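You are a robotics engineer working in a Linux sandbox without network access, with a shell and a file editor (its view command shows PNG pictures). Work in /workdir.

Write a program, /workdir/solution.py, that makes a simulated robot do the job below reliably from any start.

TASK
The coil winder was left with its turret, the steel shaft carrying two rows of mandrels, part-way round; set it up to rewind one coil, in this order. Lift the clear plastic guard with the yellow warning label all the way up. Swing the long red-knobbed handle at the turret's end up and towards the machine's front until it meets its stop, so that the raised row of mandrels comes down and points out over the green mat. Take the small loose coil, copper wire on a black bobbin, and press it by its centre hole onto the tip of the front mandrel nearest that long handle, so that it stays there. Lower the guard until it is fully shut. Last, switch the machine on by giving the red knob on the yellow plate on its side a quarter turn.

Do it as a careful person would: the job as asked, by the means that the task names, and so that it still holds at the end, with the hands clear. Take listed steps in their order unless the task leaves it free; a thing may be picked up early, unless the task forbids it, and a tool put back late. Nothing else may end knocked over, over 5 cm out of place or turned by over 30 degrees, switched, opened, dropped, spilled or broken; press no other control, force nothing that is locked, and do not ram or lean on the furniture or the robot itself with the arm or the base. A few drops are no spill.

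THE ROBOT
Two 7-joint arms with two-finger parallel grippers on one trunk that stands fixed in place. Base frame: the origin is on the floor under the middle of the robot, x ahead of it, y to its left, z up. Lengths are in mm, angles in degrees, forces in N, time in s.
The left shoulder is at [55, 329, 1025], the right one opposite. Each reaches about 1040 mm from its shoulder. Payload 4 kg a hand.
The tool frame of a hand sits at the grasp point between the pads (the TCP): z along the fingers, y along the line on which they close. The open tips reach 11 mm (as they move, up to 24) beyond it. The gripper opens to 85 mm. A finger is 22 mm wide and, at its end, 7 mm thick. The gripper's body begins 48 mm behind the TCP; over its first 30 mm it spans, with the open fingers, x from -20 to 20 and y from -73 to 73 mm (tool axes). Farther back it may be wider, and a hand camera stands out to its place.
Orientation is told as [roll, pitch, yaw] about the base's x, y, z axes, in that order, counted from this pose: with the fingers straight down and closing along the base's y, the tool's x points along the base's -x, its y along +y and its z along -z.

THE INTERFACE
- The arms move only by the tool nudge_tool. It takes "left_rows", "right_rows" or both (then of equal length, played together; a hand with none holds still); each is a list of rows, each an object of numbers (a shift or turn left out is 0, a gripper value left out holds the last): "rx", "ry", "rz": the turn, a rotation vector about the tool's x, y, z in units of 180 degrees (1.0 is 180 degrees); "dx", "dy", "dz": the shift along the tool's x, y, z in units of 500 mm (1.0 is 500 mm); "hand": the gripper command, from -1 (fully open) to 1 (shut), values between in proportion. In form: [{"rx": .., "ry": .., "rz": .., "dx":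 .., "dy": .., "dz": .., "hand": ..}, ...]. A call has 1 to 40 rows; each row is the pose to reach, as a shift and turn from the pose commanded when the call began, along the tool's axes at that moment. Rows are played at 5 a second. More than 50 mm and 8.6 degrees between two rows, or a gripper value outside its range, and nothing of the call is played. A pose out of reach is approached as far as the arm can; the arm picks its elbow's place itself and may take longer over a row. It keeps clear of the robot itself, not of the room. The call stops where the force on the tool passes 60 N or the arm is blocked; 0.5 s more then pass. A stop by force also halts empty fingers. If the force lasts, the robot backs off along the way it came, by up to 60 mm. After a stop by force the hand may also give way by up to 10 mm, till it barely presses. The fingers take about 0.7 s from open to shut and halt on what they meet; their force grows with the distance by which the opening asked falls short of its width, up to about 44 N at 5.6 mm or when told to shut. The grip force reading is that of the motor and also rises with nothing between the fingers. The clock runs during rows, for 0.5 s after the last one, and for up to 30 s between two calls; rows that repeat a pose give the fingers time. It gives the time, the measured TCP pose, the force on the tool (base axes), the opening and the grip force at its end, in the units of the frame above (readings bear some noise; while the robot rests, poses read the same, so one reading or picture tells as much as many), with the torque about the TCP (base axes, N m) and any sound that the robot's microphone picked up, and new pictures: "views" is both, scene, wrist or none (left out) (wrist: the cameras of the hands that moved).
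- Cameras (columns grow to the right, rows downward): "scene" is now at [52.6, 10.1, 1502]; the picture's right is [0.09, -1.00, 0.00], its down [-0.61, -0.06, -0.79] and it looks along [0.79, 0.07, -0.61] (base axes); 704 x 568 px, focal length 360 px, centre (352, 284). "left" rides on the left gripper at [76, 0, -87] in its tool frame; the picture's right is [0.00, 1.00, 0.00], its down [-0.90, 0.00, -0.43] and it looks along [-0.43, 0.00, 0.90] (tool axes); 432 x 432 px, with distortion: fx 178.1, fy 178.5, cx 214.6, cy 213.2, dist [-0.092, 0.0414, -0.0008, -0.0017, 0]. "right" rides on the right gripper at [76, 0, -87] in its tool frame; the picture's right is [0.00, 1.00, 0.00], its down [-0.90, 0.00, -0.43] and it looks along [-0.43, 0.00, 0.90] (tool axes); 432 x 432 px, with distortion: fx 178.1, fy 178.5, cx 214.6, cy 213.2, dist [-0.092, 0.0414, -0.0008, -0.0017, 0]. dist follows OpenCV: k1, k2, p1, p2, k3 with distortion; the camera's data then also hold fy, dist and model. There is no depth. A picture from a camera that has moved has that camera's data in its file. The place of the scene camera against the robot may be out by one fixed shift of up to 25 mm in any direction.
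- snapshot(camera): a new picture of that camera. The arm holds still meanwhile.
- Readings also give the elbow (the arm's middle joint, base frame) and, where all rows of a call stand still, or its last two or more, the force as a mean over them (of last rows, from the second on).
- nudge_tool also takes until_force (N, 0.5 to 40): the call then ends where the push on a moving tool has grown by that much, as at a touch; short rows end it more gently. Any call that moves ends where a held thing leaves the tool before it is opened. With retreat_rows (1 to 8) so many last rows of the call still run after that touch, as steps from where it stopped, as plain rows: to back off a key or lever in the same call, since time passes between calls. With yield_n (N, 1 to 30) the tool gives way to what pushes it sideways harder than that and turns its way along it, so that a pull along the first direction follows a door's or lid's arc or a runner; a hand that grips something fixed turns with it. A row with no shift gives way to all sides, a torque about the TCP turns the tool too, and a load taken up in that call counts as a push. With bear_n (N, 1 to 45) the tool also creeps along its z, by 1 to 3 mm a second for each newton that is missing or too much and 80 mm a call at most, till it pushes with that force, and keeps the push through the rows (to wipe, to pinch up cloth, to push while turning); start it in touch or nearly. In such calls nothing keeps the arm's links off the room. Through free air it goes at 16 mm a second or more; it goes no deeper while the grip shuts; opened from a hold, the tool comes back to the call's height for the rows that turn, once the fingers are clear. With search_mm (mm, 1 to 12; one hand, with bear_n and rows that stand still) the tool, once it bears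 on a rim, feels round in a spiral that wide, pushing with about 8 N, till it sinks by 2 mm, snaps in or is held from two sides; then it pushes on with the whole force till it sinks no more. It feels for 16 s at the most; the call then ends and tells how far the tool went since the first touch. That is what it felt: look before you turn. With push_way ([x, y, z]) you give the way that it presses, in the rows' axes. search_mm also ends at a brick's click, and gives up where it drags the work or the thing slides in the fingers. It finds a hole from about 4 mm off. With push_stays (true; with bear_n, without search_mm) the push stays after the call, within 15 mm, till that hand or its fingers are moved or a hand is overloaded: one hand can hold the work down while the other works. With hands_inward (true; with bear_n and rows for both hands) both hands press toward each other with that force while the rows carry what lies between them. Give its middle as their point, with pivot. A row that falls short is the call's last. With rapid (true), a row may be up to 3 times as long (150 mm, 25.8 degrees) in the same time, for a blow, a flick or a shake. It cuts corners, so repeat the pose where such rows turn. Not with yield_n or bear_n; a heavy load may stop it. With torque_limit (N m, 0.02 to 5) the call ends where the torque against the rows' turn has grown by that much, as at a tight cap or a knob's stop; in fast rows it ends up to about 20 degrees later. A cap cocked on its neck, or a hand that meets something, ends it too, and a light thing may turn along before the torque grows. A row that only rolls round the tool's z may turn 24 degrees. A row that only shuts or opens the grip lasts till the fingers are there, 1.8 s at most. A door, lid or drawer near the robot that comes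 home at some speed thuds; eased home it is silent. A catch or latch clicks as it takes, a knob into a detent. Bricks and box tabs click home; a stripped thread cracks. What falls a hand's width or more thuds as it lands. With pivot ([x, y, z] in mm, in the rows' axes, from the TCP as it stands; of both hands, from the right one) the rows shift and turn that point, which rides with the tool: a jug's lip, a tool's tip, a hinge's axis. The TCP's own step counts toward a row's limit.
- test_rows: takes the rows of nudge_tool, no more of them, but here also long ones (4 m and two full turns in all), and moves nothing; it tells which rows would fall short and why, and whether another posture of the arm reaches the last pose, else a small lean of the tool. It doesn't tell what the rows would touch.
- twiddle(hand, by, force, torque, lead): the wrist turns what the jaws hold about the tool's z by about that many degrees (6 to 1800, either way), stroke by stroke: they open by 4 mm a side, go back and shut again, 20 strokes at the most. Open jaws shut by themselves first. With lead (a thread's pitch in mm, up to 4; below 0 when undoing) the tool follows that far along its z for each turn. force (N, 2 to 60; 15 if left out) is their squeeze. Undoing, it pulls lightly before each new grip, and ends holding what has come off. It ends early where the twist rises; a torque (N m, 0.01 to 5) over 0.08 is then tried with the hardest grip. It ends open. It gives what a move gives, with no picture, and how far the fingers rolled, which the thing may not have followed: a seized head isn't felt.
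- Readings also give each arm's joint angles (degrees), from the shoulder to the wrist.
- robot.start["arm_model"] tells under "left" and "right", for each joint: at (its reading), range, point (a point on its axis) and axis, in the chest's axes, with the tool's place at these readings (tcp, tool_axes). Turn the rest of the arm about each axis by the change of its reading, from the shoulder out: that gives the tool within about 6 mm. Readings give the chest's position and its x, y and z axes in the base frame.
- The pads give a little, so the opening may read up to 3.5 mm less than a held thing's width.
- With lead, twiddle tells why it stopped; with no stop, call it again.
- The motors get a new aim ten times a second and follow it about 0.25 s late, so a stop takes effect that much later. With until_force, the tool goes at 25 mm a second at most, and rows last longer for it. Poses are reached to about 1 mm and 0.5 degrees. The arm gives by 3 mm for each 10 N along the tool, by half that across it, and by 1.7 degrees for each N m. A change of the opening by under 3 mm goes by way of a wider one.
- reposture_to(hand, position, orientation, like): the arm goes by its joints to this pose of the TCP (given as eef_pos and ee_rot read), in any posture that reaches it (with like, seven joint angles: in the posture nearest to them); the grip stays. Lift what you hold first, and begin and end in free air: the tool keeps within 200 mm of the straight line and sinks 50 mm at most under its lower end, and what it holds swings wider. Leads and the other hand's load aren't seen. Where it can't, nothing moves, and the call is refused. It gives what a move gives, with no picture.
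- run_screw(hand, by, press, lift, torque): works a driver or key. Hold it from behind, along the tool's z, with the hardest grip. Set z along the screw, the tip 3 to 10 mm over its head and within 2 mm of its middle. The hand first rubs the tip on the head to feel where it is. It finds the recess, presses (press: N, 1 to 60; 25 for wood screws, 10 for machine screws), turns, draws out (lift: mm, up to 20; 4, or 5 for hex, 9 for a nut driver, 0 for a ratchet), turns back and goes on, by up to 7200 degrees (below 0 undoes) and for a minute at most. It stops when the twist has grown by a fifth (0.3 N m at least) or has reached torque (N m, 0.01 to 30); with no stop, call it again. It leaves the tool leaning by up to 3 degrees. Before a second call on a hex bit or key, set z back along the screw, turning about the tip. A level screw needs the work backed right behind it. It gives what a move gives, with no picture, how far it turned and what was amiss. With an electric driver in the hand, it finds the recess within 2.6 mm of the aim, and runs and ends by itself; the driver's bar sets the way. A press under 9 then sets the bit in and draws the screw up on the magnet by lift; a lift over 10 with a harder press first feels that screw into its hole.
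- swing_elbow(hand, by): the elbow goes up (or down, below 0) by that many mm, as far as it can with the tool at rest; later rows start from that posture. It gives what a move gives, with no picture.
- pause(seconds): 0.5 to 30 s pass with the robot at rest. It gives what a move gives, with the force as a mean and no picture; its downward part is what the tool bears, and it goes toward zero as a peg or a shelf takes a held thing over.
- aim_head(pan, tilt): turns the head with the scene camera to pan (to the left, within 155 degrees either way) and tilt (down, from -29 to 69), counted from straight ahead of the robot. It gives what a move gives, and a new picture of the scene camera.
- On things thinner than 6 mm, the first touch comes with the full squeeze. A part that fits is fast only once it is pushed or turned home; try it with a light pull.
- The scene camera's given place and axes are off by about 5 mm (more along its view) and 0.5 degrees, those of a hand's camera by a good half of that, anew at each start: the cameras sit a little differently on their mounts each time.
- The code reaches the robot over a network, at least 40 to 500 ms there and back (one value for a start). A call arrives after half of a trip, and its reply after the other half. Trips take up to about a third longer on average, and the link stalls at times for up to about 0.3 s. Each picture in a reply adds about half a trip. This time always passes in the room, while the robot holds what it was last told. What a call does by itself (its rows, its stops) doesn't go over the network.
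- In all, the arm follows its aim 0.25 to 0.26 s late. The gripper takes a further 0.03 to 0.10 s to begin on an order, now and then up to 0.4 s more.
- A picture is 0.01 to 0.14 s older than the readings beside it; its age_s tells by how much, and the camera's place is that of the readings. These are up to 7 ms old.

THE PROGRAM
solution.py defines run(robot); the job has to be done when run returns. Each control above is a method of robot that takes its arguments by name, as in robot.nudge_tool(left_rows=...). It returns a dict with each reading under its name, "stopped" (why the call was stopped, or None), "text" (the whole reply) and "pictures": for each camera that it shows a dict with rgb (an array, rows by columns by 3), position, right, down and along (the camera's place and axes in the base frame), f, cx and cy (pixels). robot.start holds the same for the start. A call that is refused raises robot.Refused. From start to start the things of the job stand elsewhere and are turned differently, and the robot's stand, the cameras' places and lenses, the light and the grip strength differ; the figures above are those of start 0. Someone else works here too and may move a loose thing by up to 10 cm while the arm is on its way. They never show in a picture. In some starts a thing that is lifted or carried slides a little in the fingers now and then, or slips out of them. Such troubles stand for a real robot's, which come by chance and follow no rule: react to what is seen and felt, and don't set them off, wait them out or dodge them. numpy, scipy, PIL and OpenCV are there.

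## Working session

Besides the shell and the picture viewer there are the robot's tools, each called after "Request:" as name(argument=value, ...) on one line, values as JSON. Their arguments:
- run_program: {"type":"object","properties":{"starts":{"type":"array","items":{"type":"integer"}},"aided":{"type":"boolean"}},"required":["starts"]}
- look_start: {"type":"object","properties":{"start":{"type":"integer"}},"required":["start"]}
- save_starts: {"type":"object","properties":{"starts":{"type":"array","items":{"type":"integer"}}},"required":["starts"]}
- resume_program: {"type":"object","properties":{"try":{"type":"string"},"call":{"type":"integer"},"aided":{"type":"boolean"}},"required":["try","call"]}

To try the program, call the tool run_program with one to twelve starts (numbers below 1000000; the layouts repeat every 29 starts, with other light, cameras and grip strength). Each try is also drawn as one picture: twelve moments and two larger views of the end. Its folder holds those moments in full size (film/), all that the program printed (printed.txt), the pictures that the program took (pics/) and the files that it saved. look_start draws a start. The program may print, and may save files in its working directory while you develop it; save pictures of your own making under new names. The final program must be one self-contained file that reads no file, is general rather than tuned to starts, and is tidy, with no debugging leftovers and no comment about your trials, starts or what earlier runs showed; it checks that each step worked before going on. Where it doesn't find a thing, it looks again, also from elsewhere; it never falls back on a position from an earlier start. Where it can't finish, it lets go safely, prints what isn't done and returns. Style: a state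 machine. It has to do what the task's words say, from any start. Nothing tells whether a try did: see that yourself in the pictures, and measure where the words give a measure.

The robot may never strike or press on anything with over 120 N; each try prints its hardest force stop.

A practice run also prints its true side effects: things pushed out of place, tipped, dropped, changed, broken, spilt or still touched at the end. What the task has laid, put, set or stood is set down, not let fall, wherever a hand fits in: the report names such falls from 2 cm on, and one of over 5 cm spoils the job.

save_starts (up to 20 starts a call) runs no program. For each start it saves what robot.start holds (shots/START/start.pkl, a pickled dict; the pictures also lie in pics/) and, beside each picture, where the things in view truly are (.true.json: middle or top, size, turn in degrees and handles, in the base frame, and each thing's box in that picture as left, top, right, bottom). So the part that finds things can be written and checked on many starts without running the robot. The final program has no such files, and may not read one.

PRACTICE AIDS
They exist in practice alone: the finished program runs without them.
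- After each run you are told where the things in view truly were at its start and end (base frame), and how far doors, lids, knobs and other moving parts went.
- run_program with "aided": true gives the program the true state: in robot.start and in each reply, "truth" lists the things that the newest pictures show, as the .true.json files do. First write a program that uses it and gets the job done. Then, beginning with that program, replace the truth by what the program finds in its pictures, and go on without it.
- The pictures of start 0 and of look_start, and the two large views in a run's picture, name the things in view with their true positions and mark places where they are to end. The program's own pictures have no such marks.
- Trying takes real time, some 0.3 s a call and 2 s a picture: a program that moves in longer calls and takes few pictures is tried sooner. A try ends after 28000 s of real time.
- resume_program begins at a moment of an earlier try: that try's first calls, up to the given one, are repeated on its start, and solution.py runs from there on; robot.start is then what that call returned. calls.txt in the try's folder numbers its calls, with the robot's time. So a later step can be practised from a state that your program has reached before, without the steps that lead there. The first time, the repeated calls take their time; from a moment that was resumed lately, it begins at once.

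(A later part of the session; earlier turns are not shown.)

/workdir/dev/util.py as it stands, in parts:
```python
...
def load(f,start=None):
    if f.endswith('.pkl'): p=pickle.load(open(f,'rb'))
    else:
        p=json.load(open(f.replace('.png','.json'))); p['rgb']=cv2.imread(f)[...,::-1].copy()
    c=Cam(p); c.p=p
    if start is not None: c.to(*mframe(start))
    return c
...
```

```bash
cd /workdir && cat dev/wrap.py dev/mod.py dev/t_plan.py lg.sh mont.py crop.py; ls runs
```

```text
# ---- DEV WRAPPER
import pickle, time as _time, traceback as _tb
_LOG, _TEXT, _REP = [], [], []
def _log(*a):
    _LOG.append(" ".join(str(x) for x in a))
def _r(v, n=1):
    return np.round(np.asarray(v, float), n).tolist()
class _Spy:
    def __init__(s, robot):
        s._r = robot; s.start = robot.start; s.Refused = robot.Refused; s.n = 0; s.job = None; s.t = 0; s.pics = []
    def __getattr__(s, name):
        def f(**kw):
            s.n += 1
            try:
                r = getattr(s._r, name)(**kw)
            except s._r.Refused as e:
                _log(s.n, name, "REFUSED", str(e)[:300], _r(kw.get("like", []), 0))
                if "like" in kw: _REP.append((kw["hand"], {k: s.job.rig.joints(k) for k in SIDES}, np.array(kw["like"]), None, 0))
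                raise
            _TEXT.append(f"--- {s.n} {name} {str(kw)[:200]}\n{r.get('text', '')}")
            side = kw.get("hand") or ("left" if "left_rows" in kw else "right" if "right_rows" in kw else None)
            rig = s.job.rig
            line = f"{s.n} t{r.get('time', 0):.0f} {name} {side or kw.get('camera', '')}"
            if side and side + "_eef_pos" in r:
                old = rig.state; rig.state = r
                p = rig.pose(side)
                rows = kw.get(side + "_rows")
                line += f" rows{len(rows) if rows else ''} p{_r(p.p)} z{_r(p.R[:, 2], 2)} F{_r(rig.force(side))} T{_r(np.array(r[side + '_wrist_torque']) @ rig.frame.R, 2)} w{r[side + '_width']}"
                if name == "reposture_to":
                    dq = np.abs(rig.joints(side) - kw['like']).max()
                    line = f"{s.n} t{r.get('time', 0):.0f} rep {side} p{_r(p.p, 0)} dq{dq:.0f}" + (f" want{_r(kw['like'], 0)} got{_r(rig.joints(side), 0)}" if dq > 8 else "")
                    _REP.append((side, {k: np.array(old[k + "_joint angles"]) for k in SIDES}, np.array(kw["like"]), rig.joints(side), r["time"] - old["time"]))
                line += " " + str({k: v for k, v in kw.items() if k in ("until_force", "bear_n", "search_mm", "torque_limit")} or "")
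                rig.state = old
            if r.get("stopped"): line += " STOP " + str(r["stopped"])[:200]
            for l in r.get("text", "").splitlines():
                if any(k in l.lower() for k in ("sound", "click", "thud", "felt", "short", "sank", "search")): line += " | " + l[:200]
            if r.get("truth") and name != "reposture_to" and name != "snapshot":
                T = r["truth"]; T = T["things"] if isinstance(T, dict) else T
                for t in T:
                    if t["name"] in ("clear winder guard", "turret handle", "main switch"): line += f" {t['name'].split()[-1]}={t['now']}"
                    if "reject" in t["name"]: line += f" coil={_r((np.array(t['centre']) - rig.frame.p) @ rig.frame.R)},{t.get('yaw')},{t.get('tilt')}"
            for cam, pic in (r.get("pictures") or {}).items():
                s.pics.append((s.n, cam, pic, tuple(rig.setting), rig.frame, {k: v for k, v in r.items() if k not in ("pictures", "text")}))
            _log(line)
            return r
        return f
def _trace(cls, name, show):
    f = getattr(cls, name) if not isinstance(cls, dict) else cls[name]
    def g(*a, **k):
        t = _time.process_time()
        try:
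            out = f(*a, **k)
        except Trouble as e:
            _log(f"  !! {name}: {e}"); raise
        _log(f"  >> {name} ({_time.process_time() - t:.1f}s)", show(out, *a, **k))
        return out
    if isinstance(cls, dict): cls[name] = g
    else: setattr(cls, name, g)
def _pose(p): return f"{_r(p.p)} x{_r(p.R[:, 0], 2)} z{_r(p.R[:, 2], 2)}"
for _s in State:
    if _s is not State.DONE: _trace(Job, _s.name.lower(), lambda o, *a: f"======== -> {o.name}")
_trace(Job, "learn", lambda o, j, *a, **k: f"{_r(j.survey.values[:4], 2)} doubt {_r(j.survey.doubt[:4], 2)} seen {[(v.camera[0], n, int(c)) for (v, n), c in j.survey.seen.items() if v in a]}")
_trace(Job, "angle_of", lambda o, j, part, v: f"{part} {o:.1f}")
_trace(Job, "depth", lambda o, j: f"{o:.1f}")
_trace(Job, "see_grip", lambda o, j: _pose(j.held))
_trace(Job, "track", lambda o, j, s: _pose(j.coil))
_trace(Patch, "fit", lambda o, *a: _pose(o[0]) + f" misfit {o[1]:.2f}")
_trace(globals(), "coil_spots", lambda o, *a: _r(o[:4], 0))
_trace(Rig, "choose", lambda o, rig, ways, as_move, enough: f"{type(o[0]).__name__} #{[w is o[0] for w in ways].index(True)} {o[0] if isinstance(o[0], (Delivery, Shift)) else ''} merit {rig.merit:.1f} q{_r(o[1], 0)}")
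_rate = Rig.rate
def _rate2(rig, move):
    out = _rate(rig, move); rig.merit = out[0]; return out
Rig.rate = _rate2
def run(robot):
    spy = _Spy(robot); job = spy.job = Job(spy)
    try:
        _main(job, spy) if "_main" in globals() else job.run()
    except Exception:
        print(_tb.format_exc()); _log(_tb.format_exc())
    finally:
        open("log.txt", "w").write("\n".join(_LOG) + "\n")
        pickle.dump([(n, c, p, s, tuple(f), r) for n, c, p, s, f, r in spy.pics], open("pics.pkl", "wb"))
        open("texts.txt", "w").write("\n".join(_TEXT) + "\n"); pickle.dump(_REP, open("rep.pkl", "wb"))
        print("frame", _r(job.survey.values[:4], 2), "calls", spy.n, "cpu", round(_time.process_time()))
import glob,pickle,json,time,os
for _f in sorted(glob.glob('/workdir/src/*.py')):
    if os.environ.get('SKIP','#') in _f: continue
    exec(compile(open(_f).read(),_f,'exec'))
np.set_printoptions(precision=1,suppress=True,linewidth=200)
def tr(n):
    t={x['name']:x for x in json.load(open(f'/workdir/shots/{n%29}/pics/000_scene.true.json'))['things']}
    g=t['turret handle']; a=unit(g['axis']); F=Pose(np.array(g['pivot'])*[1,1,0],np.column_stack([a,np.cross(Z,a),Z]))
    c=t['loosely wound reject coil']; yaw=np.degrees(np.arctan2(a[1],a[0]))
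    return F,yaw,(np.array(c['centre'])-F.p)@F.R,c['yaw']-yaw
def st(n): return pickle.load(open(f'/workdir/shots/{n}/start.pkl','rb'))
def overlay(view,setting,s=3,found=None):
    im=cv2.resize(view.rgb[...,::-1].astype(np.uint8),None,fx=s,fy=s,interpolation=cv2.INTER_CUBIC)
    P=lambda u:tuple(np.round((np.clip(u,-999,1999)+.5)*s-.5).astype(int).tolist())
    for name,(c,solid) in landmarks(setting).items():
        p,o=view.outline(solid)
        for u in view.project(p): cv2.circle(im,P(u),1,(255,0,255),-1)
    for v,name,p,o,pl in found or []:
        if v is view:
            for u in pl: cv2.circle(im,P(u),1,(255,255,0),-1)
    return im
exec(open('/workdir/dev/mod.py').read())
import sys
class Fake:
    Refused=KeyError
    def __init__(s,n):
        s.start=st(n); s.state=dict(s.start); s.ch={k:Chain(s.start,k) for k in SIDES}; s.rows=0; s.calls=0; s.least=np.array([999.,999.]); s.rig=None
        for k in SIDES: s.set(k,np.array(s.state[k+'_joint angles'],float))
    def set(s,side,q):
        t=s.ch[side].forward(q)[0]; s.state=dict(s.state); s.state[side+'_joint angles']=q; s.state[side+'_eef_pos']=t.p
        s.state[side+'_ee_rot']=Rotation.from_matrix(t.R@FINGERS_DOWN).as_euler('xyz',degrees=True); s.state['stopped']=None
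    def nudge_tool(s,**k):
        side='left' if 'left_rows' in k else 'right'; rows=k[side+'_rows']; c=s.ch[side]; q=np.array(s.state[side+'_joint angles'])[None]; t0=c.forward(q[0])[0]; last=t0; Q=[]
        s.calls+=1; assert len(rows)<=40
        for r in rows:
            if 'hand' in r: s.state=dict(s.state); s.state[side+'_width']=(1-r['hand'])*42.5; continue
            s.rows+=1
            p=Pose(t0.p+t0.R@vec(r['dx'],r['dy'],r['dz'])*500,t0.R@Rotation.from_rotvec(vec(r['rx'],r['ry'],r['rz'])*np.pi).as_matrix())
            assert len(between(last,p,50,8.6))==1
            for w in between(last,p,10,2): q=c.inverse(q,w,2)[0]; Q.append(q[0])
            last=p
        if Q: s.least=np.minimum(s.least,np.array(s.rig.gaps(side,np.array(Q),s.rig.setting,s.state[side+'_width'])).min(1))
        s.set(side,q[0]); return s.state
def rig(n):
    r=Fake(n); g=r.rig=Rig(r); g.frame=tr(n)[0]; g.setting=Setting(0,80); g.gen=0; g.routes=0
    lack=g.lack; route=g.route
    def l(m,w,p,L):
        g.gen+=len(L)>1; return lack(m,w,p,L)
    def ro(*a):
        g.routes+=1; return route(*a)
    g.lack=l; g.route=ro
    return g
def timed(g,f):
    r=g.robot; r.rows=r.calls=g.gen=g.routes=0; r.least=np.array([999.,999.]); t=time.time(); o=f()
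    return o,f'[rows {r.rows} routes {g.routes} gen {g.gen} least {r.least.round()} {time.time()-t:.0f}s]'
def play(g,mv):
    q=g.joints(mv.side)[None]; gap,ease=g.rehearse(mv,q); q0=q[0]
    for p,s in g.stages(mv): q=g.chains[mv.side].inverse(q,g.to_base(p),3)[0]
    g.robot.set(mv.side,q[0]); g.state=g.robot.state; g.setting=s; g.parked.discard(mv.side)
    return f'gap {gap[0]:.0f} ease {ease[0]:.0f} q {q0.round()} park '+timed(g,lambda:g.park(mv.side))[1]
def part(g,name,S,a,b):
    sa=lambda x:g.setting._replace(**{name:x}) if name!='switch' else g.setting
    try:
        w,txt=timed(g,lambda:g.begin(S,lambda w:w.move(a,b,sa),ROOM[name])); mv=w.move(a,b,sa)
        print(name,w.side,S.index(w),txt,play(g,mv),flush=True)
    except Trouble as e: print(name,'!!!',e,flush=True); g.setting=sa(b)
if __name__=='__main__':
  for n in (map(int,sys.argv[1:]) if sys.argv[1:] else [0,1,2,11,5,15,10,13]):
    g=rig(n); print('--',n,timed(g,lambda:g.park('right'))[1],timed(g,lambda:g.park('left'))[1],g.joints('left').round(),g.joints('right').round())
    for a in (('guard',guard_strokes(),0,100),('turret',turret_strokes(80),80,0),('guard',guard_strokes(),100,0),('switch',switch_strokes(),0,90)): part(g,*a)
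#!/bin/sh
# lg.sh run : log without plain repostures and snapshots
grep -vE "^[0-9]+ t[0-9]+ (snapshot|rep .* dq[0-8] *$)|>> depth|>> track" /workdir/runs/$1*/log.txt | sed -E 's/nudge_tool //; s/stopped in row ([0-9]+) \((left|right) hand\):/row\1/' | cut -c1-${2:-200}
import sys,cv2,numpy as np
# mont.py out cols scale [x0,y0,x1,y1|-] files...
o,cols,s,box=sys.argv[1],int(sys.argv[2]),float(sys.argv[3]),sys.argv[4]
ims=[]
for f in sys.argv[5:]:
    im=cv2.imread(f)
    if box!='-':
        x0,y0,x1,y1=map(int,box.split(',')); im=im[y0:y1,x0:x1]
    im=cv2.resize(im,None,fx=s,fy=s,interpolation=cv2.INTER_CUBIC if s>=1 else cv2.INTER_AREA)
    cv2.putText(im,'/'.join(f.split('/')[-2:])[-34:],(4,14),0,0.45,(0,255,255),1); ims.append(im)
h=max(i.shape[0] for i in ims); w=max(i.shape[1] for i in ims)
out=np.zeros((h*((len(ims)+cols-1)//cols),w*cols,3),np.uint8)
for k,i in enumerate(ims): out[k//cols*h:k//cols*h+i.shape[0],k%cols*w:k%cols*w+i.shape[1]]=i
cv2.imwrite(o,out)
import sys,cv2
f,x0,y0,x1,y1,s,o=sys.argv[1],*map(int,sys.argv[2:7]),sys.argv[7]
im=cv2.imread(f)[y0:y1,x0:x1]
cv2.imwrite(o,cv2.resize(im,None,fx=s,fy=s,interpolation=cv2.INTER_CUBIC))
002_start1
004_start0
005_start0
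006_start0
007_start0
008_start0
009_start0
010_start0
011_start0
012_start0
013_start1
013_start10
013_start11
013_start13
013_start15
013_start2
013_start5
014_start13
014_start5
015_start2
```

```bash
cd /workdir && ./lg.sh 013_start2 230 | head -150
```

```text
  >> learn (0.4s) [888.82, 89.78, 0.22, 79.02] doubt [14.46, 15.92, 0.52, 1.48] seen [('s', 'ball', 32), ('s', 'plate', 24), ('s', 'label', 31), ('s', 'mat', 53)]
  >> learn (1.4s) [901.74, 83.35, 0.03, 79.62] doubt [2.11, 2.8, 0.23, 0.56] seen [('l', 'ball', 20), ('l', 'mat', 43), ('r', 'ball', 32), ('r', 'plate', 23), ('r', 'mat', 9)]
  >> find_machine (1.9s) ======== -> SIZE_UP
  >> choose (0.1s) Move #3  merit 41.1 q[-145.0, 16.0, -99.0, 79.0, 16.0, 103.0, 159.0]
7 t13 rep right p[-609.0, -600.0, 1183.0] dq24 want[-62.0, 1.0, -42.0, 84.0, 20.0, 101.0, 155.0] got[-38.0, 0.0, -18.0, 84.0, 19.0, 101.0, 156.0] 
  >> choose (0.0s) Move #2  merit 51.5 q[41.0, 19.0, -38.0, 128.0, -89.0, -64.0, -8.0]
  >> learn (0.9s) [901.84, 86.03, 0.15, 79.9] doubt [0.45, 1.32, 0.19, 0.42] seen [('l', 'ball', 32), ('l', 'plate', 14), ('l', 'mat', 44)]
  >> size_up (1.1s) ======== -> RAISE_GUARD
  >> choose (0.1s) Move #0  merit 39.5 q[-4.0, -16.0, 69.0, 82.0, 15.0, 103.0, 161.0]
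18 t41 rep left p[-286.0, 154.0, 1248.0] dq12 want[19.0, -2.0, 18.0, 102.0, -37.0, 25.0, 81.0] got[7.0, -2.0, 6.0, 101.0, -38.0, 25.0, 82.0] 
  >> choose (0.1s) Stroke #0  merit 7.1 q[1.0, 23.0, -59.0, 85.0, 71.0, 62.0, 104.0]
22 t48 right rows2 p[-735.9, -694.6, 1195.0] z[-0.0, -0.0, -1.0] F[0.0, 0.0, -0.4] T[0.02, -0.03, 0.0] w27.4  guard=-0.0 handle=80.0 coil=[-284.2, 230.7, 719.0],43.0,0 switch=0.0
  >> learn (0.7s) [901.78, 85.21, 0.02, 79.93] doubt [0.42, 0.81, 0.09, 0.41] seen [('r', 'label', 27)]
28 t63 right rows18 p[-143.7, -174.0, 1129.0] z[0.79, 0.0, -0.61] F[-0.1, 0.3, 0.2] T[-0.03, 0.01, 0.02] w27.4  guard=-0.0 handle=80.0 coil=[-284.7, 230.9, 719.0],43.0,0 switch=0.0
29 t64 right rows2 p[-143.7, -175.3, 1129.1] z[0.79, -0.0, -0.61] F[-0.9, -2.3, 0.8] T[-0.17, 0.04, -0.19] w10.1  guard=-0.0 handle=80.0 coil=[-284.7, 230.9, 719.0],43.0,0 switch=0.0
30 t72 right rows36 p[-143.5, -313.3, 1239.5] z[0.77, 0.62, 0.15] F[1.6, 13.6, -3.5] T[-0.26, -0.59, 0.59] w10.1  guard=94.1 handle=80.0 coil=[-284.7, 230.9, 719.0],43.0,0 switch=0.0
31 t75 right rows10 p[-143.9, -325.6, 1238.0] z[0.79, 0.6, 0.15] F[3.6, 17.8, -1.5] T[-0.15, -0.19, -0.02] w10.1  guard=100.0 handle=80.0 coil=[-284.7, 230.9, 719.0],43.0,0 switch=0.0
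32 t77 right rows2 p[-143.9, -325.5, 1238.4] z[0.79, 0.6, 0.15] F[0.1, 0.1, -0.3] T[-0.02, 0.0, 0.02] w27.6  guard=100.0 handle=80.0 coil=[-284.7, 230.9, 719.0],43.0,0 switch=0.0
33 t81 right rows16 p[-284.4, -400.8, 1246.5] z[0.81, 0.58, 0.13] F[-0.0, -0.9, -0.1] T[0.02, -0.01, 0.02] w27.6  guard=100.0 handle=80.0 coil=[-284.7, 230.9, 719.0],43.0,0 switch=0.0
  >> choose (0.1s) Move #2  merit 39.2 q[-52.0, -17.0, 68.0, 83.0, 16.0, 104.0, 158.0]
39 t94 rep right p[-590.0, -582.0, 1064.0] dq11 want[-23.0, -0.0, -19.0, 111.0, 30.0, 76.0, 99.0] got[-34.0, -0.0, -29.0, 111.0, 30.0, 76.0, 99.0] 
  >> angle_of (0.0s) guard 99.1
  >> learn (0.8s) [901.88, 85.35, 0.06, 80.0] doubt [0.42, 0.8, 0.09, 0.41] seen [('r', 'label', 25)]
  >> raise_guard (2.3s) ======== -> SWING_TURRET
  >> choose (0.1s) Stroke #0  merit 66.3 q[44.0, 7.0, -20.0, 123.0, -110.0, -36.0, -9.0]
44 t102 left rows2 p[-872.5, 543.4, 1194.8] z[-0.0, 0.0, -1.0] F[0.0, 0.8, 0.2] T[-0.0, -0.01, 0.0] w58.0  guard=100.0 handle=80.0 coil=[-284.6, 230.9, 719.0],43.0,0 switch=0.0
  >> learn (0.8s) [901.9, 85.27, 0.07, 80.02] doubt [0.41, 0.77, 0.09, 0.33] seen [('l', 'ball', 32)]
50 t118 left rows10 p[-444.9, -88.1, 979.8] z[0.69, -0.21, -0.69] F[-0.1, -0.3, -0.5] T[-0.01, 0.0, 0.0] w58.0  guard=100.0 handle=80.0 coil=[-284.6, 231.1, 719.0],43.0,0 switch=0.0
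51 t119 left rows2 p[-445.9, -87.6, 978.9] z[0.69, -0.21, -0.69] F[-1.4, -0.2, 0.1] T[0.17, 0.55, -0.03] w34.5  guard=100.0 handle=79.9 coil=[-284.6, 231.1, 719.0],43.0,0 switch=0.0
52 t126 left rows32 p[-446.2, -4.3, 1066.2] z[0.69, -0.21, -0.69] F[-5.7, -2.3, -2.0] T[-0.16, 0.31, 0.16] w34.9  | heard: click guard=100.0 handle=0.2 coil=[-284.6, 231.1, 719.0],43.0,0 switch=0.0
53 t128 left rows2 p[-446.1, -4.1, 1066.2] z[0.69, -0.21, -0.69] F[0.1, 0.4, 0.0] T[-0.0, -0.02, -0.01] w58.0  guard=100.0 handle=0.0 coil=[-284.6, 231.1, 719.0],43.0,0 switch=0.0
54 t131 left rows8 p[-491.5, 12.1, 1113.1] z[0.69, -0.2, -0.69] F[0.6, 0.9, -0.4] T[0.0, 0.01, 0.01] w58.0  guard=100.0 handle=0.0 coil=[-284.6, 231.1, 719.0],43.0,0 switch=0.0
  >> choose (0.1s) Move #1  merit 37.2 q[137.0, -12.0, -81.0, 79.0, -12.0, 103.0, -160.0]
  >> angle_of (0.0s) turret 1.2
  >> learn (1.0s) [902.06, 85.49, 0.12, 79.96] doubt [0.34, 0.72, 0.08, 0.24] seen [('l', 'ball', 32), ('l', 'plate', 24), ('l', 'label', 29), ('l', 'mat', 50)]
  >> swing_turret (2.8s) ======== -> FIND_COIL
  >> coil_spots (0.2s) [[-290.0, 228.0, 710.0], [-100.0, 132.0, 800.0], [258.0, 128.0, 800.0], [14.0, 126.0, 800.0]]
  >> choose (0.0s) Move #1  merit 30.7 q[-6.0, 41.0, 12.0, 118.0, 83.0, -31.0, -31.0]
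  >> learn (1.1s) [902.43, 85.35, 0.12, 79.9] doubt [0.22, 0.37, 0.06, 0.22] seen [('l', 'mat', 37)]
  >> coil_spots (0.1s) [[-290.0, 234.0, 710.0], [-264.0, 386.0, 710.0], [-262.0, 430.0, 710.0], [-256.0, 214.0, 800.0]]
  >> fit (0.9s) [-284.0, 230.9, 719.5] x[0.73, 0.68, 0.0] z[0.0, 0.0, 1.0] misfit 0.03
  >> fit (0.7s) [-268.7, 383.4, 722.8] x[-0.0, -0.0, -1.0] z[-0.94, -0.35, 0.0] misfit 0.07
  >> fit (1.4s) [-262.3, 209.5, 812.8] x[-0.0, 0.0, -1.0] z[-0.15, 0.99, 0.0] misfit 0.07
  >> find_coil (4.8s) ======== -> TAKE_COIL
  >> choose (0.2s) Delivery #4 Delivery(grasp=Grasp(side='left', axis=0, sign=1, tilt=45), roll=array([0., 0., 1.])) merit 16.9 q[-21.0, 47.0, 9.0, 114.0, 92.0, -49.0, -28.0]
74 t178 left rows2 p[-325.8, 249.2, 786.2] z[0.45, -0.3, -0.84] F[0.7, -0.0, 0.4] T[-0.01, -0.05, 0.01] w44.2  guard=100.0 handle=0.0 coil=[-285.0, 231.2, 719.0],43.0,0 switch=0.0
  >> fit (0.0s) [-283.8, 231.2, 719.5] x[0.74, 0.67, 0.0] z[0.0, 0.0, 1.0] misfit 0.14
79 t189 left rows9 p[-288.2, 234.4, 746.5] z[0.47, -0.53, -0.7] F[0.0, 0.8, 0.5] T[-0.03, -0.02, 0.0] w44.2  guard=100.0 handle=0.0 coil=[-285.0, 231.2, 719.0],43.0,0 switch=0.0
  >> fit (0.0s) [-284.0, 230.7, 719.5] x[0.72, 0.7, 0.0] z[0.0, 0.0, 1.0] misfit 0.05
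81 t190 left rows2 p[-288.4, 235.7, 747.6] z[0.5, -0.5, -0.71] F[0.6, 0.4, -0.7] T[-0.01, 0.0, 0.01] w44.2  guard=100.0 handle=0.0 coil=[-285.0, 231.2, 719.0],43.0,0 switch=0.0
82 t192 left rows6 p[-288.6, 235.4, 734.9] z[0.49, -0.51, -0.71] F[-0.1, 0.3, 0.2] T[0.02, 0.01, -0.01] w44.2  guard=100.0 handle=0.0 coil=[-285.0, 231.2, 719.0],43.0,0 switch=0.0
83 t193 left rows2 p[-288.6, 235.4, 734.9] z[0.49, -0.51, -0.71] F[-0.1, -0.2, -0.3] T[-0.0, -0.01, 0.0] w25.9  guard=100.0 handle=0.0 coil=[-285.0, 231.2, 720.0],44.0,0 switch=0.0
84 t194 left rows2 p[-289.2, 235.3, 747.3] z[0.49, -0.51, -0.7] F[0.3, -0.7, 0.2] T[0.01, 0.02, 0.0] w25.9  guard=100.0 handle=0.0 coil=[-285.0, 231.2, 732.0],43.0,1 switch=0.0
85 t196 left rows6 p[-322.0, 270.8, 796.5] z[0.49, -0.51, -0.71] F[0.1, 0.3, -0.4] T[0.03, -0.02, 0.0] w25.9  guard=100.0 handle=0.0 coil=[-317.9, 266.3, 781.0],43.0,0 switch=0.0
  >> fit (0.0s) [-316.3, 265.0, 778.5] x[0.71, 0.71, -0.0] z[-0.04, 0.04, 1.0] misfit 0.15
  >> see_grip (0.1s) [-6.9, -0.1, 18.5] x[-0.02, -1.0, -0.02] z[0.66, 0.0, -0.75]
87 t198 left rows5 p[-323.5, 271.5, 850.5] z[0.49, -0.51, -0.71] F[0.1, 0.9, -0.3] T[0.0, 0.0, 0.04] w25.9  guard=100.0 handle=0.0 coil=[-318.9, 267.3, 835.0],44.0,0 switch=0.0
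88 t203 left rows21 p[-263.5, 232.2, 937.0] z[0.71, -0.71, 0.0] F[1.2, -0.3, 0.6] T[-0.03, 0.02, -0.04] w25.9  guard=100.0 handle=0.0 coil=[-258.0, 217.2, 937.0],14.0,90 switch=0.0
89 t204 left rows5 p[-232.1, 181.9, 936.8] z[0.71, -0.71, -0.0] F[0.2, 0.4, -0.5] T[-0.02, -0.01, 0.02] w25.9  guard=100.0 handle=0.0 coil=[-226.1, 166.1, 937.0],29.0,90 switch=0.0
  >> take_coil (0.4s) ======== -> PRESS_COIL
  >> fit (0.1s) [-224.3, 166.9, 937.4] x[0.01, 0.0, -1.0] z[-0.05, 1.0, 0.0] misfit 0.36
  >> see_grip (0.1s) [-5.1, 0.6, 16.1] x[0.01, -1.0, 0.0] z[0.67, 0.0, -0.74]
91 t206 left rows5 p[-233.3, 161.2, 936.6] z[0.67, -0.74, -0.0] F[0.5, -0.2, -0.5] T[0.0, 0.01, 0.03] w25.9  guard=100.0 handle=0.0 coil=[-228.1, 145.1, 937.0],-143.0,90 switch=0.0
92 t208 left rows3 p[-233.1, 158.7, 936.4] z[0.67, -0.74, -0.0] F[0.4, 0.2, 0.5] T[-0.02, 0.03, 0.01] w25.9  guard=100.0 handle=0.0 coil=[-228.1, 143.1, 937.0],-12.0,90 switch=0.0
93 t211 left rows14 p[-232.6, 146.4, 936.8] z[0.67, -0.74, -0.0] F[0.2, 0.6, -0.5] T[-0.01, 0.02, -0.02] w25.9 {'until_force': 4} STOP row12 the force on the tool changed by as much as was asked; the commanded pose now lies on the
94 t218 left rows4 p[-234.2, 131.6, 936.7] z[0.71, -0.71, 0.01] F[0.9, 0.3, -0.3] T[0.01, -0.0, -0.05] w25.9 {'bear_n': 22, 'search_mm': 7} STOP row4 it sank and bears again, or is held from two sides; the commanded pose is now th
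95 t221 left rows11 p[-233.9, 131.6, 936.7] z[0.69, -0.72, 0.01] F[-10.0, 28.1, 3.4] T[-0.38, -0.03, 0.2] w25.9 {'bear_n': 28} guard=100.0 handle=-0.0 coil=[-228.2, 116.1, 937.0],-80.0,91 switch=0.0
96 t223 left rows2 p[-234.0, 131.7, 936.6] z[0.7, -0.72, 0.01] F[0.4, 0.2, 0.6] T[0.03, -0.0, 0.02] w44.9  guard=100.0 handle=0.0 coil=[-228.2, 116.1, 937.0],-89.0,91 switch=0.0
97 t226 left rows11 p[-231.8, 153.5, 937.0] z[0.67, -0.74, -0.0] F[0.4, 0.1, -0.1] T[0.01, 0.03, -0.01] w44.9  guard=100.0 handle=-0.0 coil=[-228.2, 116.1, 937.0],-90.0,91 switch=0.0
98 t227 left rows5 p[-265.7, 190.4, 937.9] z[0.67, -0.74, -0.0] F[0.2, -0.1, -0.5] T[0.0, 0.02, -0.01] w44.3  guard=100.0 handle=-0.0 coil=[-228.2, 116.1, 937.0],-90.0,91 switch=0.0
  >> choose (0.1s) Move #3  merit 36.5 q[23.0, 13.0, 117.0, 82.0, -12.0, 103.0, -159.0]
  >> press_coil (0.2s) ======== -> SHUT_GUARD
  >> choose (0.2s) Stroke #0  merit 7.1 q[-77.0, 58.0, -97.0, 114.0, 59.0, -13.0, 80.0]
111 reposture_to REFUSED it found no way there; nothing moved [-77.0, 58.0, -97.0, 114.0, 59.0, -13.0, 80.0]
112 reposture_to REFUSED it found no way there; nothing moved [-77.0, 58.0, -97.0, 114.0, 59.0, -13.0, 80.0]
113 reposture_to REFUSED it found no way there; nothing moved [-77.0, 58.0, -97.0, 114.0, 59.0, -13.0, 80.0]
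114 reposture_to REFUSED it found no way there; nothing moved [-77.0, 58.0, -97.0, 114.0, 59.0, -13.0, 80.0]
  !! shut_guard: the arm finds no way there
  >> choose (0.1s) Move #0  merit 39.4 q[-3.0, -15.0, 69.0, 82.0, 15.0, 103.0, 160.0]
118 t264 rep right p[-743.0, -734.0, 1152.0] dq10 want[-24.0, -2.0, 33.0, 91.0, 17.0, 88.0, 137.0] got[-34.0, -2.0, 23.0, 91.0, 17.0, 87.0, 137.0] 
  >> choose (0.1s) Stroke #0  merit 7.1 q[-58.0, 92.0, -133.0, 115.0, 111.0, 40.0, 52.0]
125 t281 rep right p[-354.0, -583.0, 1355.0] dq42 want[-69.0, 55.0, -144.0, 70.0, 78.0, 93.0, 41.0] got[-91.0, 37.0, -116.0, 69.0, 36.0, 67.0, 60.0] 
126 t287 rep right p[-292.0, -490.0, 1418.0] dq107 want[-65.0, 64.0, -144.0, 82.0, 80.0, 61.0, 62.0] got[-97.0, 18.0, -81.0, 81.0, 124.0, -45.0, -30.0] 
127 reposture_to REFUSED it found no way there; nothing moved [-61.0, 74.0, -143.0, 94.0, 83.0, 29.0, 83.0]
129 t292 rep right p[-300.0, -356.0, 1541.0] dq19 want[-84.0, 31.0, -106.0, 87.0, 99.0, -17.0, 1.0] got[-90.0, 18.0, -92.0, 86.0, 85.0, -36.0, 0.0] 
130 t294 rep right p[-280.0, -390.0, 1408.0] dq50 want[-71.0, 62.0, -120.0, 101.0, 105.0, 12.0, 27.0] got[-84.0, 26.0, -84.0, 100.0, 77.0, -38.0, 24.0] 
131 t297 rep right p[-284.0, -380.0, 1255.0] dq67 want[-58.0, 92.0, -133.0, 115.0, 111.0, 40.0, 52.0] got[-78.0, 46.0, -86.0, 114.0, 72.0, -27.0, 61.0] 
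  >> learn (1.3s) [902.47, 85.43, 0.13, 79.93] doubt [0.22, 0.35, 0.06, 0.22] seen [('r', 'label', 25)]
133 t302 right rows18 p[-144.4, -321.1, 1238.8] z[0.79, 0.61, 0.11] F[0.5, 0.2, 0.0] T[-0.01, -0.03, -0.02] w27.6  guard=100.0 handle=-0.0 coil=[-228.2, 116.1, 937.0],-90.0,91 switch=0.0
134 t304 right rows2 p[-144.4, -321.1, 1239.1] z[0.79, 0.61, 0.11] F[-0.4, -0.5, 1.9] T[-0.14, 0.27, 0.03] w10.1  guard=100.0 handle=-0.0 coil=[-228.2, 116.1, 937.0],-90.0,91 switch=0.0
135 t312 right rows36 p[-144.4, -174.8, 1127.3] z[0.79, -0.03, -0.61] F[-5.6, -1.9, 6.0] T[0.16, 0.17, -0.06] w10.1  | heard: thud guard=-0.0 handle=-0.0 coil=[-228.2, 116.1, 937.0],-90.0,91 switch=0.0
136 t314 right rows2 p[-144.4, -174.8, 1127.3] z[0.79, -0.03, -0.61] F[0.2, -0.0, -0.2] T[-0.01, -0.03, 0.0] w27.5  guard=-0.0 handle=-0.0 coil=[-228.2, 116.1, 937.0],-90.0,91 switch=0.0
137 t317 right rows16 p[-282.8, -147.2, 1175.9] z[0.79, -0.01, -0.62] F[-0.2, -0.8, 0.3] T[0.02, 0.02, 0.01] w27.5  guard=-0.0 handle=-0.0 coil=[-228.2, 116.1, 937.0],-90.0,91 switch=0.0
  >> choose (0.1s) Move #1  merit 40.8 q[-25.0, 13.0, 117.0, 82.0, -12.0, 103.0, -161.0]
  >> angle_of (0.0s) guard -0.3
  >> learn (1.3s) [902.45, 85.41, 0.13, 79.92] doubt [0.22, 0.34, 0.06, 0.22] seen [('r', 'label', 26)]
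  >> shut_guard (3.5s) ======== -> SWITCH_ON
  >> angle_of (0.0s) switch -0.9
  >> choose (0.1s) Stroke #0  merit 22.6 q[87.0, 66.0, 17.0, 79.0, 89.0, 72.0, -55.0]
148 t339 left rows2 p[-743.8, 526.8, 1195.2] z[0.0, 0.0, -1.0] F[0.8, 0.2, 0.2] T[0.0, 0.0, -0.01] w29.6  guard=-0.0 handle=-0.0 coil=[-228.2, 116.1, 937.0],-90.0,91 switch=0.0
  >> learn (1.6s) [902.45, 85.42, 0.12, 79.96] doubt [0.23, 0.34, 0.05, 0.22] seen [('l', 'plate', 23)]
154 t353 left rows9 p[-358.1, -308.8, 945.9] z[1.0, 0.0, -0.0] F[0.1, -0.4, -0.6] T[-0.01, -0.02, -0.04] w29.6  guard=-0.0 handle=-0.0 coil=[-228.2, 116.1, 937.0],-90.0,91 switch=0.0
155 t354 left rows2 p[-361.0, -310.2, 945.1] z[1.0, -0.0, -0.0] F[-3.9, -0.7, 0.8] T[0.12, 0.03, 0.03] w8.7  guard=-0.0 handle=-0.0 coil=[-228.2, 116.1, 937.0],-90.0,91 switch=-0.0
156 t362 left rows35 p[-360.8, -309.9, 944.7] z[1.0, -0.0, 0.0] F[-6.5, 0.7, 0.5] T[-1.13, -0.03, -0.02] w10.4  | heard: click guard=-0.0 handle=-0.0 coil=[-228.2, 116.1, 937.0],-90.0,91 switch=90.0
157 t364 left rows2 p[-360.7, -310.0, 945.0] z[1.0, -0.0, 0.0] F[0.0, 0.0, -0.1] T[0.01, -0.0, 0.02] w29.6  guard=-0.0 handle=-0.0 coil=[-228.2, 116.1, 937.0],-90.0,91 switch=90.0
158 t366 left rows7 p[-414.9, -306.2, 945.5] z[1.0, -0.0, -0.0] F[0.1, -0.4, -0.1] T[0.04, 0.02, 0.02] w29.6  guard=-0.0 handle=-0.0 coil=[-228.2, 116.1, 937.0],-90.0,91 switch=90.0
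  >> choose (0.1s) Move #4  merit 42.4 q[52.0, 12.0, 118.0, 83.0, -11.0, 103.0, -161.0]
  >> angle_of (0.0s) switch 83.3
  >> learn (1.6s) [902.39, 85.73, 0.15, 79.95] doubt [0.23, 0.32, 0.05, 0.22] seen [('l', 'plate', 20)]
  >> switch_on (4.4s) ======== -> LOOK_OVER
  >> angle_of (0.0s) guard -0.6
  >> angle_of (0.0s) turret 1.2
  >> angle_of (0.0s) switch 84.4
  >> look_over (0.1s) ======== -> DONE
```

```bash
cd /workdir && ls runs/013_start2 && grep -n -A12 -m3 "bear_n" runs/013_start2/texts.txt | cut -c1-400 | head -80; cat shots/0/pics/000_scene.true.json | python3 -c "
import json,sys
for t in json.load(sys.stdin)['things']:
    if any(k in t['name'] for k in ('guard','turret','switch','reject','mandrel')): print({k:v for k,v in t.items() if k!='box'})
" | cut -c1-500 | head -20
```

```text
calls.txt
film
film.png
log.txt
pics
pics.pkl
printed.txt
rep.pkl
solution.py
texts.txt
1678:--- 94 nudge_tool {'left_rows': [{}, {}, {}, {}], 'bear_n': 22, 'push_way': [-0.6675714227226962, -0.0033611449631545855, 0.7445381778448521], 'search_mm': 7}
1679-time: 218.0
1680-left_eef_pos: [668.0, 216.5, 936.7]
1681-left_ee_rot: [90.6, -1.1, -135.0]
1682-left_force: [0.9, 0.3, -0.3]
1683-left_mean force: [-1.34, 12.38, 0.17]
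1684-left_wrist_torque: [0.01, 0.0, -0.05]
1685-left_width: 25.9
1686-left_gripper_force: 41.3
1687-left_joint angles: [-25.4, 60.0, -14.2, 112.9, 64.3, -76.1, -92.8]
1688-left_elbow: [386.4, 491.6, 1235.8]
1689-right_eef_pos: [-180.4, -500.6, 1195.0]
1690-right_ee_rot: [0.2, 0.0, -145.2]
{'name': 'clear winder guard', 'centre': [920.0, -141.0, 1077.0], 'handles': [[800.0, -140.0, 1124.0]], 'moves': 'turns', 'axis': [1.0, 0.0, 0.0], 'pivot': [900.0, -260.0, 1122.0], 'now': -0.0, 'shut_open': [0.0, 100.0]}
{'name': 'turret handle', 'centre': [908.0, 32.0, 972.0], 'handles': [[459.0, -55.0, 975.0]], 'moves': 'turns', 'axis': [1.0, 0.0, 0.0], 'pivot': [900.0, 34.0, 972.0], 'now': 80.0, 'shut_open': [0.0, 180.0]}
{'name': 'loosely wound reject coil', 'centre': [624.0, 438.0, 719.0], 'size': [26.0, 24.0, 19.0], 'yaw': 118.0, 'tilt': 0, 'foot_top_z': [710.0, 729.0]}
{'name': 'sixth side A mandrel', 'top': [674.0, 85.0, 1083.0], 'size': [8.0, 19.0], 'yaw': -180.0}
{'name': 'main switch', 'centre': [562.0, -275.0, 945.0], 'handles': [[555.0, -275.0, 945.0]], 'moves': 'turns', 'axis': [1.0, 0.0, 0.0], 'pivot': [573.0, -275.0, 945.0], 'now': 0.0, 'shut_open': [0.0, 90.0]}
```

```bash
cd /workdir && grep -h "STOP" runs/01[2345]*/log.txt | sed -E 's/.*STOP //' | sort | uniq -c | sort -rn | cut -c1-330 | head; echo; grep -h -i "stopped\|short" runs/01[2345]*/texts.txt | cut -c1-500 | sort | uniq -c | sort -rn | head -20; echo; for r in 012_start0 013_start11 013_start15 013_start10; do echo == $r; grep -A4 -B2 "until_force': 4" runs/$r/log.txt | cut -c1-260; done
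```

```text
      1 stopped in row 9 (left hand): the force on the tool changed by as much as was asked; the commanded pose now lies on the row's line, as far along as the tool got guard=97.2 handle=0.0 coil=[-224.3, 135.0, 936.0],68.0,90 switch=0.0
      1 stopped in row 8 (left hand): the force on the tool changed by as much as was asked; the commanded pose now lies on the row's line, as far along as the tool got guard=100.0 handle=-0.0 coil=[-224.0, 136.3, 937.0],-14.0,90 switch=0.0
      1 stopped in row 4 (left hand): it sank and bears again, or is held from two sides; the commanded pose is now the measured one | stopped in row 4 (left hand): it sank and bears again, or is held from two sides; the commanded pose is now the measured one guard=99.5 handle=0.0 coil=[-226.6, 118.4, 937.0],-144.0,91 switch=0.0
      1 stopped in row 4 (left hand): it sank and bears again, or is held from two sides; the commanded pose is now the measured one | stopped in row 4 (left hand): it sank and bears again, or is held from two sides; the commanded pose is now the measured one guard=97.2 handle=-0.0 coil=[-227.1, 125.2, 937.0],43.0,89 switch=0.0
      1 stopped in row 4 (left hand): it sank and bears again, or is held from two sides; the commanded pose is now the measured one | stopped in row 4 (left hand): it sank and bears again, or is held from two sides; the commanded pose is now the measured one guard=100.0 handle=0.0 coil=[-228.2, 116.1, 937.0],-85.0,91 switch=0.0
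      1 stopped in row 4 (left hand): it sank and bears again, or is held from two sides; the commanded pose is now the measured one | stopped in row 4 (left hand): it sank and bears again, or is held from two sides; the commanded pose is now the measured one guard=100.0 handle=-0.0 coil=[-227.8, 117.9, 937.0],-180.0,91 switch=0
      1 stopped in row 4 (left hand): it sank and bears again, or is held from two sides; the commanded pose is now the measured one | stopped in row 4 (left hand): it sank and bears again, or is held from two sides; the commanded pose is now the measured one guard=100.0 handle=-0.0 coil=[-227.0, 125.3, 937.0],72.0,90 switch=0.0
      1 stopped in row 4 (left hand): it sank and bears again, or is held from two sides; the commanded pose is now the measured one | heard: click | stopped in row 4 (left hand): it sank and bears again, or is held from two sides; the commanded pose is now the measured one guard=100.0 handle=0.0 coil=[-226.3, 117.4, 937.0],114.
      1 stopped in row 13 (right hand): the held thing left the tool; the commanded pose is now the measured one guard=9.5 handle=80.0 coil=[-278.9, 326.1, 719.0],140.0,0 switch=0.0
      1 stopped in row 12 (left hand): the force on the tool changed by as much as was asked; the commanded pose now lies on the row's line, as far along as the tool got guard=100.0 handle=-0.0 coil=[-228.2, 131.1, 937.0],-21.0,90 switch=0.0

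      5 stopped in row 4 (left hand): it sank and bears again, or is held from two sides; the commanded pose is now the measured one
      2 stopped in row 10 (left hand): the force on the tool changed by as much as was asked; the commanded pose now lies on the row's line, as far along as the tool got
      1 stopped in row 9 (left hand): the force on the tool changed by as much as was asked; the commanded pose now lies on the row's line, as far along as the tool got
      1 stopped in row 13 (right hand): the held thing left the tool; the commanded pose is now the measured one
      1 stopped in row 12 (left hand): the force on the tool changed by as much as was asked; the commanded pose now lies on the row's line, as far along as the tool got
      1 stopped in row 11 (left hand): the force on the tool changed by as much as was asked; the commanded pose now lies on the row's line, as far along as the tool got
      1 stopped in row 11 (left hand): the arm was blocked (hand on something outside); the commanded pose is now the measured one
      1 stopped in row 10 (left hand): the arm was blocked (hand on something outside); the commanded pose is now the measured one
      1 stopped (right hand): the arm was blocked (hand on something outside); the commanded pose is now the measured one
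      1 stopped (left hand): the held thing left the tool; the commanded pose is now the measured one

== 012_start0
88 t217 nudge_tool left rows6 p[-230.8, 157.1, 938.9] z[0.71, -0.7, -0.0] F[-0.1, -0.3, 0.5] T[-0.0, -0.01, -0.02] w25.5  guard=100.0 handle=0.0 coil=[-225.0, 141.3, 939.0],-20.0,90 switch=0.0
89 t218 nudge_tool left rows3 p[-231.6, 157.5, 936.4] z[0.72, -0.69, -0.0] F[0.3, -0.5, 0.2] T[0.01, 0.02, 0.01] w25.5  guard=100.0 handle=0.0 coil=[-226.0, 142.3, 936.0],-16.0,90 switch=0.0
90 t221 nudge_tool left rows14 p[-230.0, 151.8, 937.2] z[0.72, -0.69, -0.0] F[-0.4, 0.3, -1.7] T[-0.0, -0.01, 0.01] w25.5 {'until_force': 4} STOP stopped in row 8 (left hand): the force on the tool changed by as much as was asked; the commanded pose now lies o
  >> depth (0.0s) -2.2
91 t227 nudge_tool left rows4 p[-233.6, 140.6, 937.4] z[0.74, -0.67, -0.01] F[2.0, 0.1, 0.3] T[-0.05, 0.01, -0.05] w25.5 {'bear_n': 22, 'search_mm': 7} STOP stopped in row 4 (left hand): it sank and bears again, or is held from two sides; the commanded pose is
  >> depth (0.0s) 8.8
92 t230 nudge_tool left rows10 p[-232.9, 132.6, 936.8] z[0.74, -0.68, 0.0] F[-12.6, 29.3, -2.5] T[-0.23, 0.02, -0.15] w25.5 {'bear_n': 28} guard=100.0 handle=-0.0 coil=[-227.1, 117.3, 937.0],-73.0,91 switch=0.0
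== 013_start11
117 t310 nudge_tool left rows5 p[-230.9, 160.3, 935.9] z[0.66, -0.75, 0.01] F[0.2, 0.2, -1.3] T[0.03, -0.02, 0.01] w23.3  guard=100.0 handle=0.0 coil=[-226.8, 144.9, 936.0],177.0,90 switch=0.0
118 t312 nudge_tool left rows3 p[-230.9, 159.8, 936.0] z[0.66, -0.75, 0.01] F[0.5, 0.2, 0.5] T[0.03, 0.01, -0.01] w23.3  guard=100.0 handle=0.0 coil=[-226.8, 143.9, 936.0],177.0,90 switch=0.0
119 t315 nudge_tool left rows14 p[-231.3, 148.2, 936.8] z[0.66, -0.75, 0.01] F[-0.8, 0.6, 0.1] T[0.02, -0.01, 0.02] w23.3 {'until_force': 4} STOP stopped in row 11 (left hand): the force on the tool changed by as much as was asked; the commanded pose now lies 
  >> depth (0.0s) 3.8
120 t324 nudge_tool left rows4 p[-233.1, 133.6, 936.5] z[0.71, -0.71, 0.02] F[-0.0, 0.1, 0.5] T[-0.0, 0.01, 0.01] w23.3 {'bear_n': 22, 'search_mm': 7} STOP stopped in row 4 (left hand): it sank and bears again, or is held from two sides; the commanded pose is 
  >> depth (0.0s) 18.0
121 t327 nudge_tool left rows12 p[-232.7, 133.7, 936.6] z[0.69, -0.72, 0.01] F[-8.8, 29.4, 1.9] T[-0.41, -0.02, 0.21] w24.0 {'bear_n': 28} guard=100.0 handle=-0.0 coil=[-227.8, 117.9, 937.0],179.0,90 switch=0.0
== 013_start15
87 t201 nudge_tool left rows5 p[-232.7, 161.2, 936.9] z[0.67, -0.74, -0.01] F[-0.7, 0.1, 0.5] T[0.05, 0.02, -0.03] w25.9  guard=100.0 handle=3.7 coil=[-225.3, 145.4, 937.0],126.0,91 switch=0.0
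88 t203 nudge_tool left rows3 p[-232.7, 161.4, 935.9] z[0.67, -0.74, -0.02] F[-0.2, -0.1, -0.6] T[0.0, -0.01, 0.0] w25.9  guard=100.0 handle=3.7 coil=[-225.3, 145.4, 936.0],173.0,90 switch=0.0
89 t205 nudge_tool left rows15 p[-231.4, 153.8, 935.7] z[0.67, -0.74, -0.02] F[0.5, 0.7, -0.4] T[-0.0, 0.01, 0.01] w25.9 {'until_force': 4} STOP stopped in row 10 (left hand): the force on the tool changed by as much as was asked; the commanded pose now lies o
  >> depth (0.0s) -0.5
90 t218 nudge_tool left rows4 p[-234.0, 132.7, 937.2] z[0.71, -0.7, -0.01] F[1.1, 1.2, -0.3] T[-0.09, 0.05, -0.1] w25.9 {'bear_n': 22, 'search_mm': 7} STOP stopped in row 4 (left hand): it sank and bears again, or is held from two sides; the commanded pose is 
  >> depth (0.0s) 20.1
91 t221 nudge_tool left rows12 p[-233.6, 132.8, 937.1] z[0.7, -0.72, -0.01] F[-4.4, 28.2, 2.6] T[-0.46, 0.06, 0.38] w25.9 {'bear_n': 28} guard=100.0 handle=-0.0 coil=[-226.3, 117.4, 937.0],86.0,91 switch=0.0
== 013_start10
94 t230 nudge_tool left rows2 p[-366.9, 330.2, 778.8] z[0.87, 0.0, -0.5] F[0.0, 0.3, -0.5] T[-0.01, -0.02, 0.04] w25.5  guard=97.2 handle=0.1 coil=[-360.8, 330.3, 766.0],45.0,0 switch=0.0
95 t232 nudge_tool left rows6 p[-306.2, 331.0, 744.1] z[0.87, 0.0, -0.5] F[1.2, -0.2, 0.4] T[-0.01, -0.01, -0.01] w25.5  guard=97.2 handle=0.1 coil=[-299.2, 330.8, 732.0],45.0,0 switch=0.0
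96 t234 nudge_tool left rows10 p[-307.0, 329.4, 732.0] z[0.86, -0.01, -0.51] F[-0.1, -0.4, 1.5] T[0.01, -0.03, 0.01] w25.5 {'until_force': 4} guard=97.2 handle=0.1 coil=[-300.7, 329.4, 720.0],45.0,1 switch=0.0
97 t236 nudge_tool left rows2 p[-307.3, 329.6, 730.4] z[0.86, -0.01, -0.51] F[0.4, -1.1, -0.3] T[0.01, -0.01, -0.03] w44.6  guard=97.2 handle=0.1 coil=[-300.7, 329.4, 719.0],45.0,0 switch=0.0
98 t238 nudge_tool left rows10 p[-367.0, 329.3, 780.0] z[0.87, 0.0, -0.5] F[-0.0, -0.1, -0.7] T[0.0, 0.01, 0.02] w44.6  guard=97.2 handle=0.1 coil=[-300.7, 329.4, 719.0],45.0,0 switch=0.0
  >> take_coil (3.5s) ======== -> FIND_COIL
  >> choose (0.1s) Move #2  merit 39.7 q[-50.0, -16.0, 72.0, 81.0, 16.0, 103.0, 161.0]
--
124 t292 nudge_tool left rows6 p[-233.4, 157.6, 935.9] z[0.72, -0.69, 0.01] F[-0.2, 0.5, 0.2] T[-0.03, 0.0, -0.01] w26.0  guard=97.2 handle=0.1 coil=[-224.9, 142.8, 936.0],8.0,90 switch=0.0
125 t293 nudge_tool left rows3 p[-233.5, 156.6, 936.0] z[0.72, -0.69, 0.01] F[-0.1, -0.1, -0.3] T[-0.01, 0.01, 0.02] w26.0  guard=97.2 handle=0.1 coil=[-224.9, 141.4, 936.0],62.0,90 switch=0.0
126 t296 nudge_tool left rows14 p[-233.1, 149.6, 935.5] z[0.72, -0.69, 0.01] F[-0.8, 0.6, -0.9] T[-0.03, -0.03, 0.01] w26.0 {'until_force': 4} STOP stopped in row 9 (left hand): the force on the tool changed by as much as was asked; the commanded pose now lies
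  >> depth (0.0s) -0.8
127 t301 nudge_tool left rows4 p[-235.7, 139.9, 937.3] z[0.75, -0.66, 0.0] F[1.8, 1.3, 0.0] T[-0.03, 0.01, -0.08] w26.0 {'bear_n': 22, 'search_mm': 7} STOP stopped in row 4 (left hand): it sank and bears again, or is held from two sides; the commanded pose is 
  >> depth (0.0s) 8.6
128 t304 nudge_tool left rows11 p[-235.6, 137.4, 937.0] z[0.75, -0.66, 0.01] F[3.5, 27.1, 1.3] T[-0.06, 0.0, 0.08] w26.0 {'bear_n': 28} guard=97.2 handle=-0.0 coil=[-226.4, 123.0, 937.0],18.0,89 switch=0.0
```

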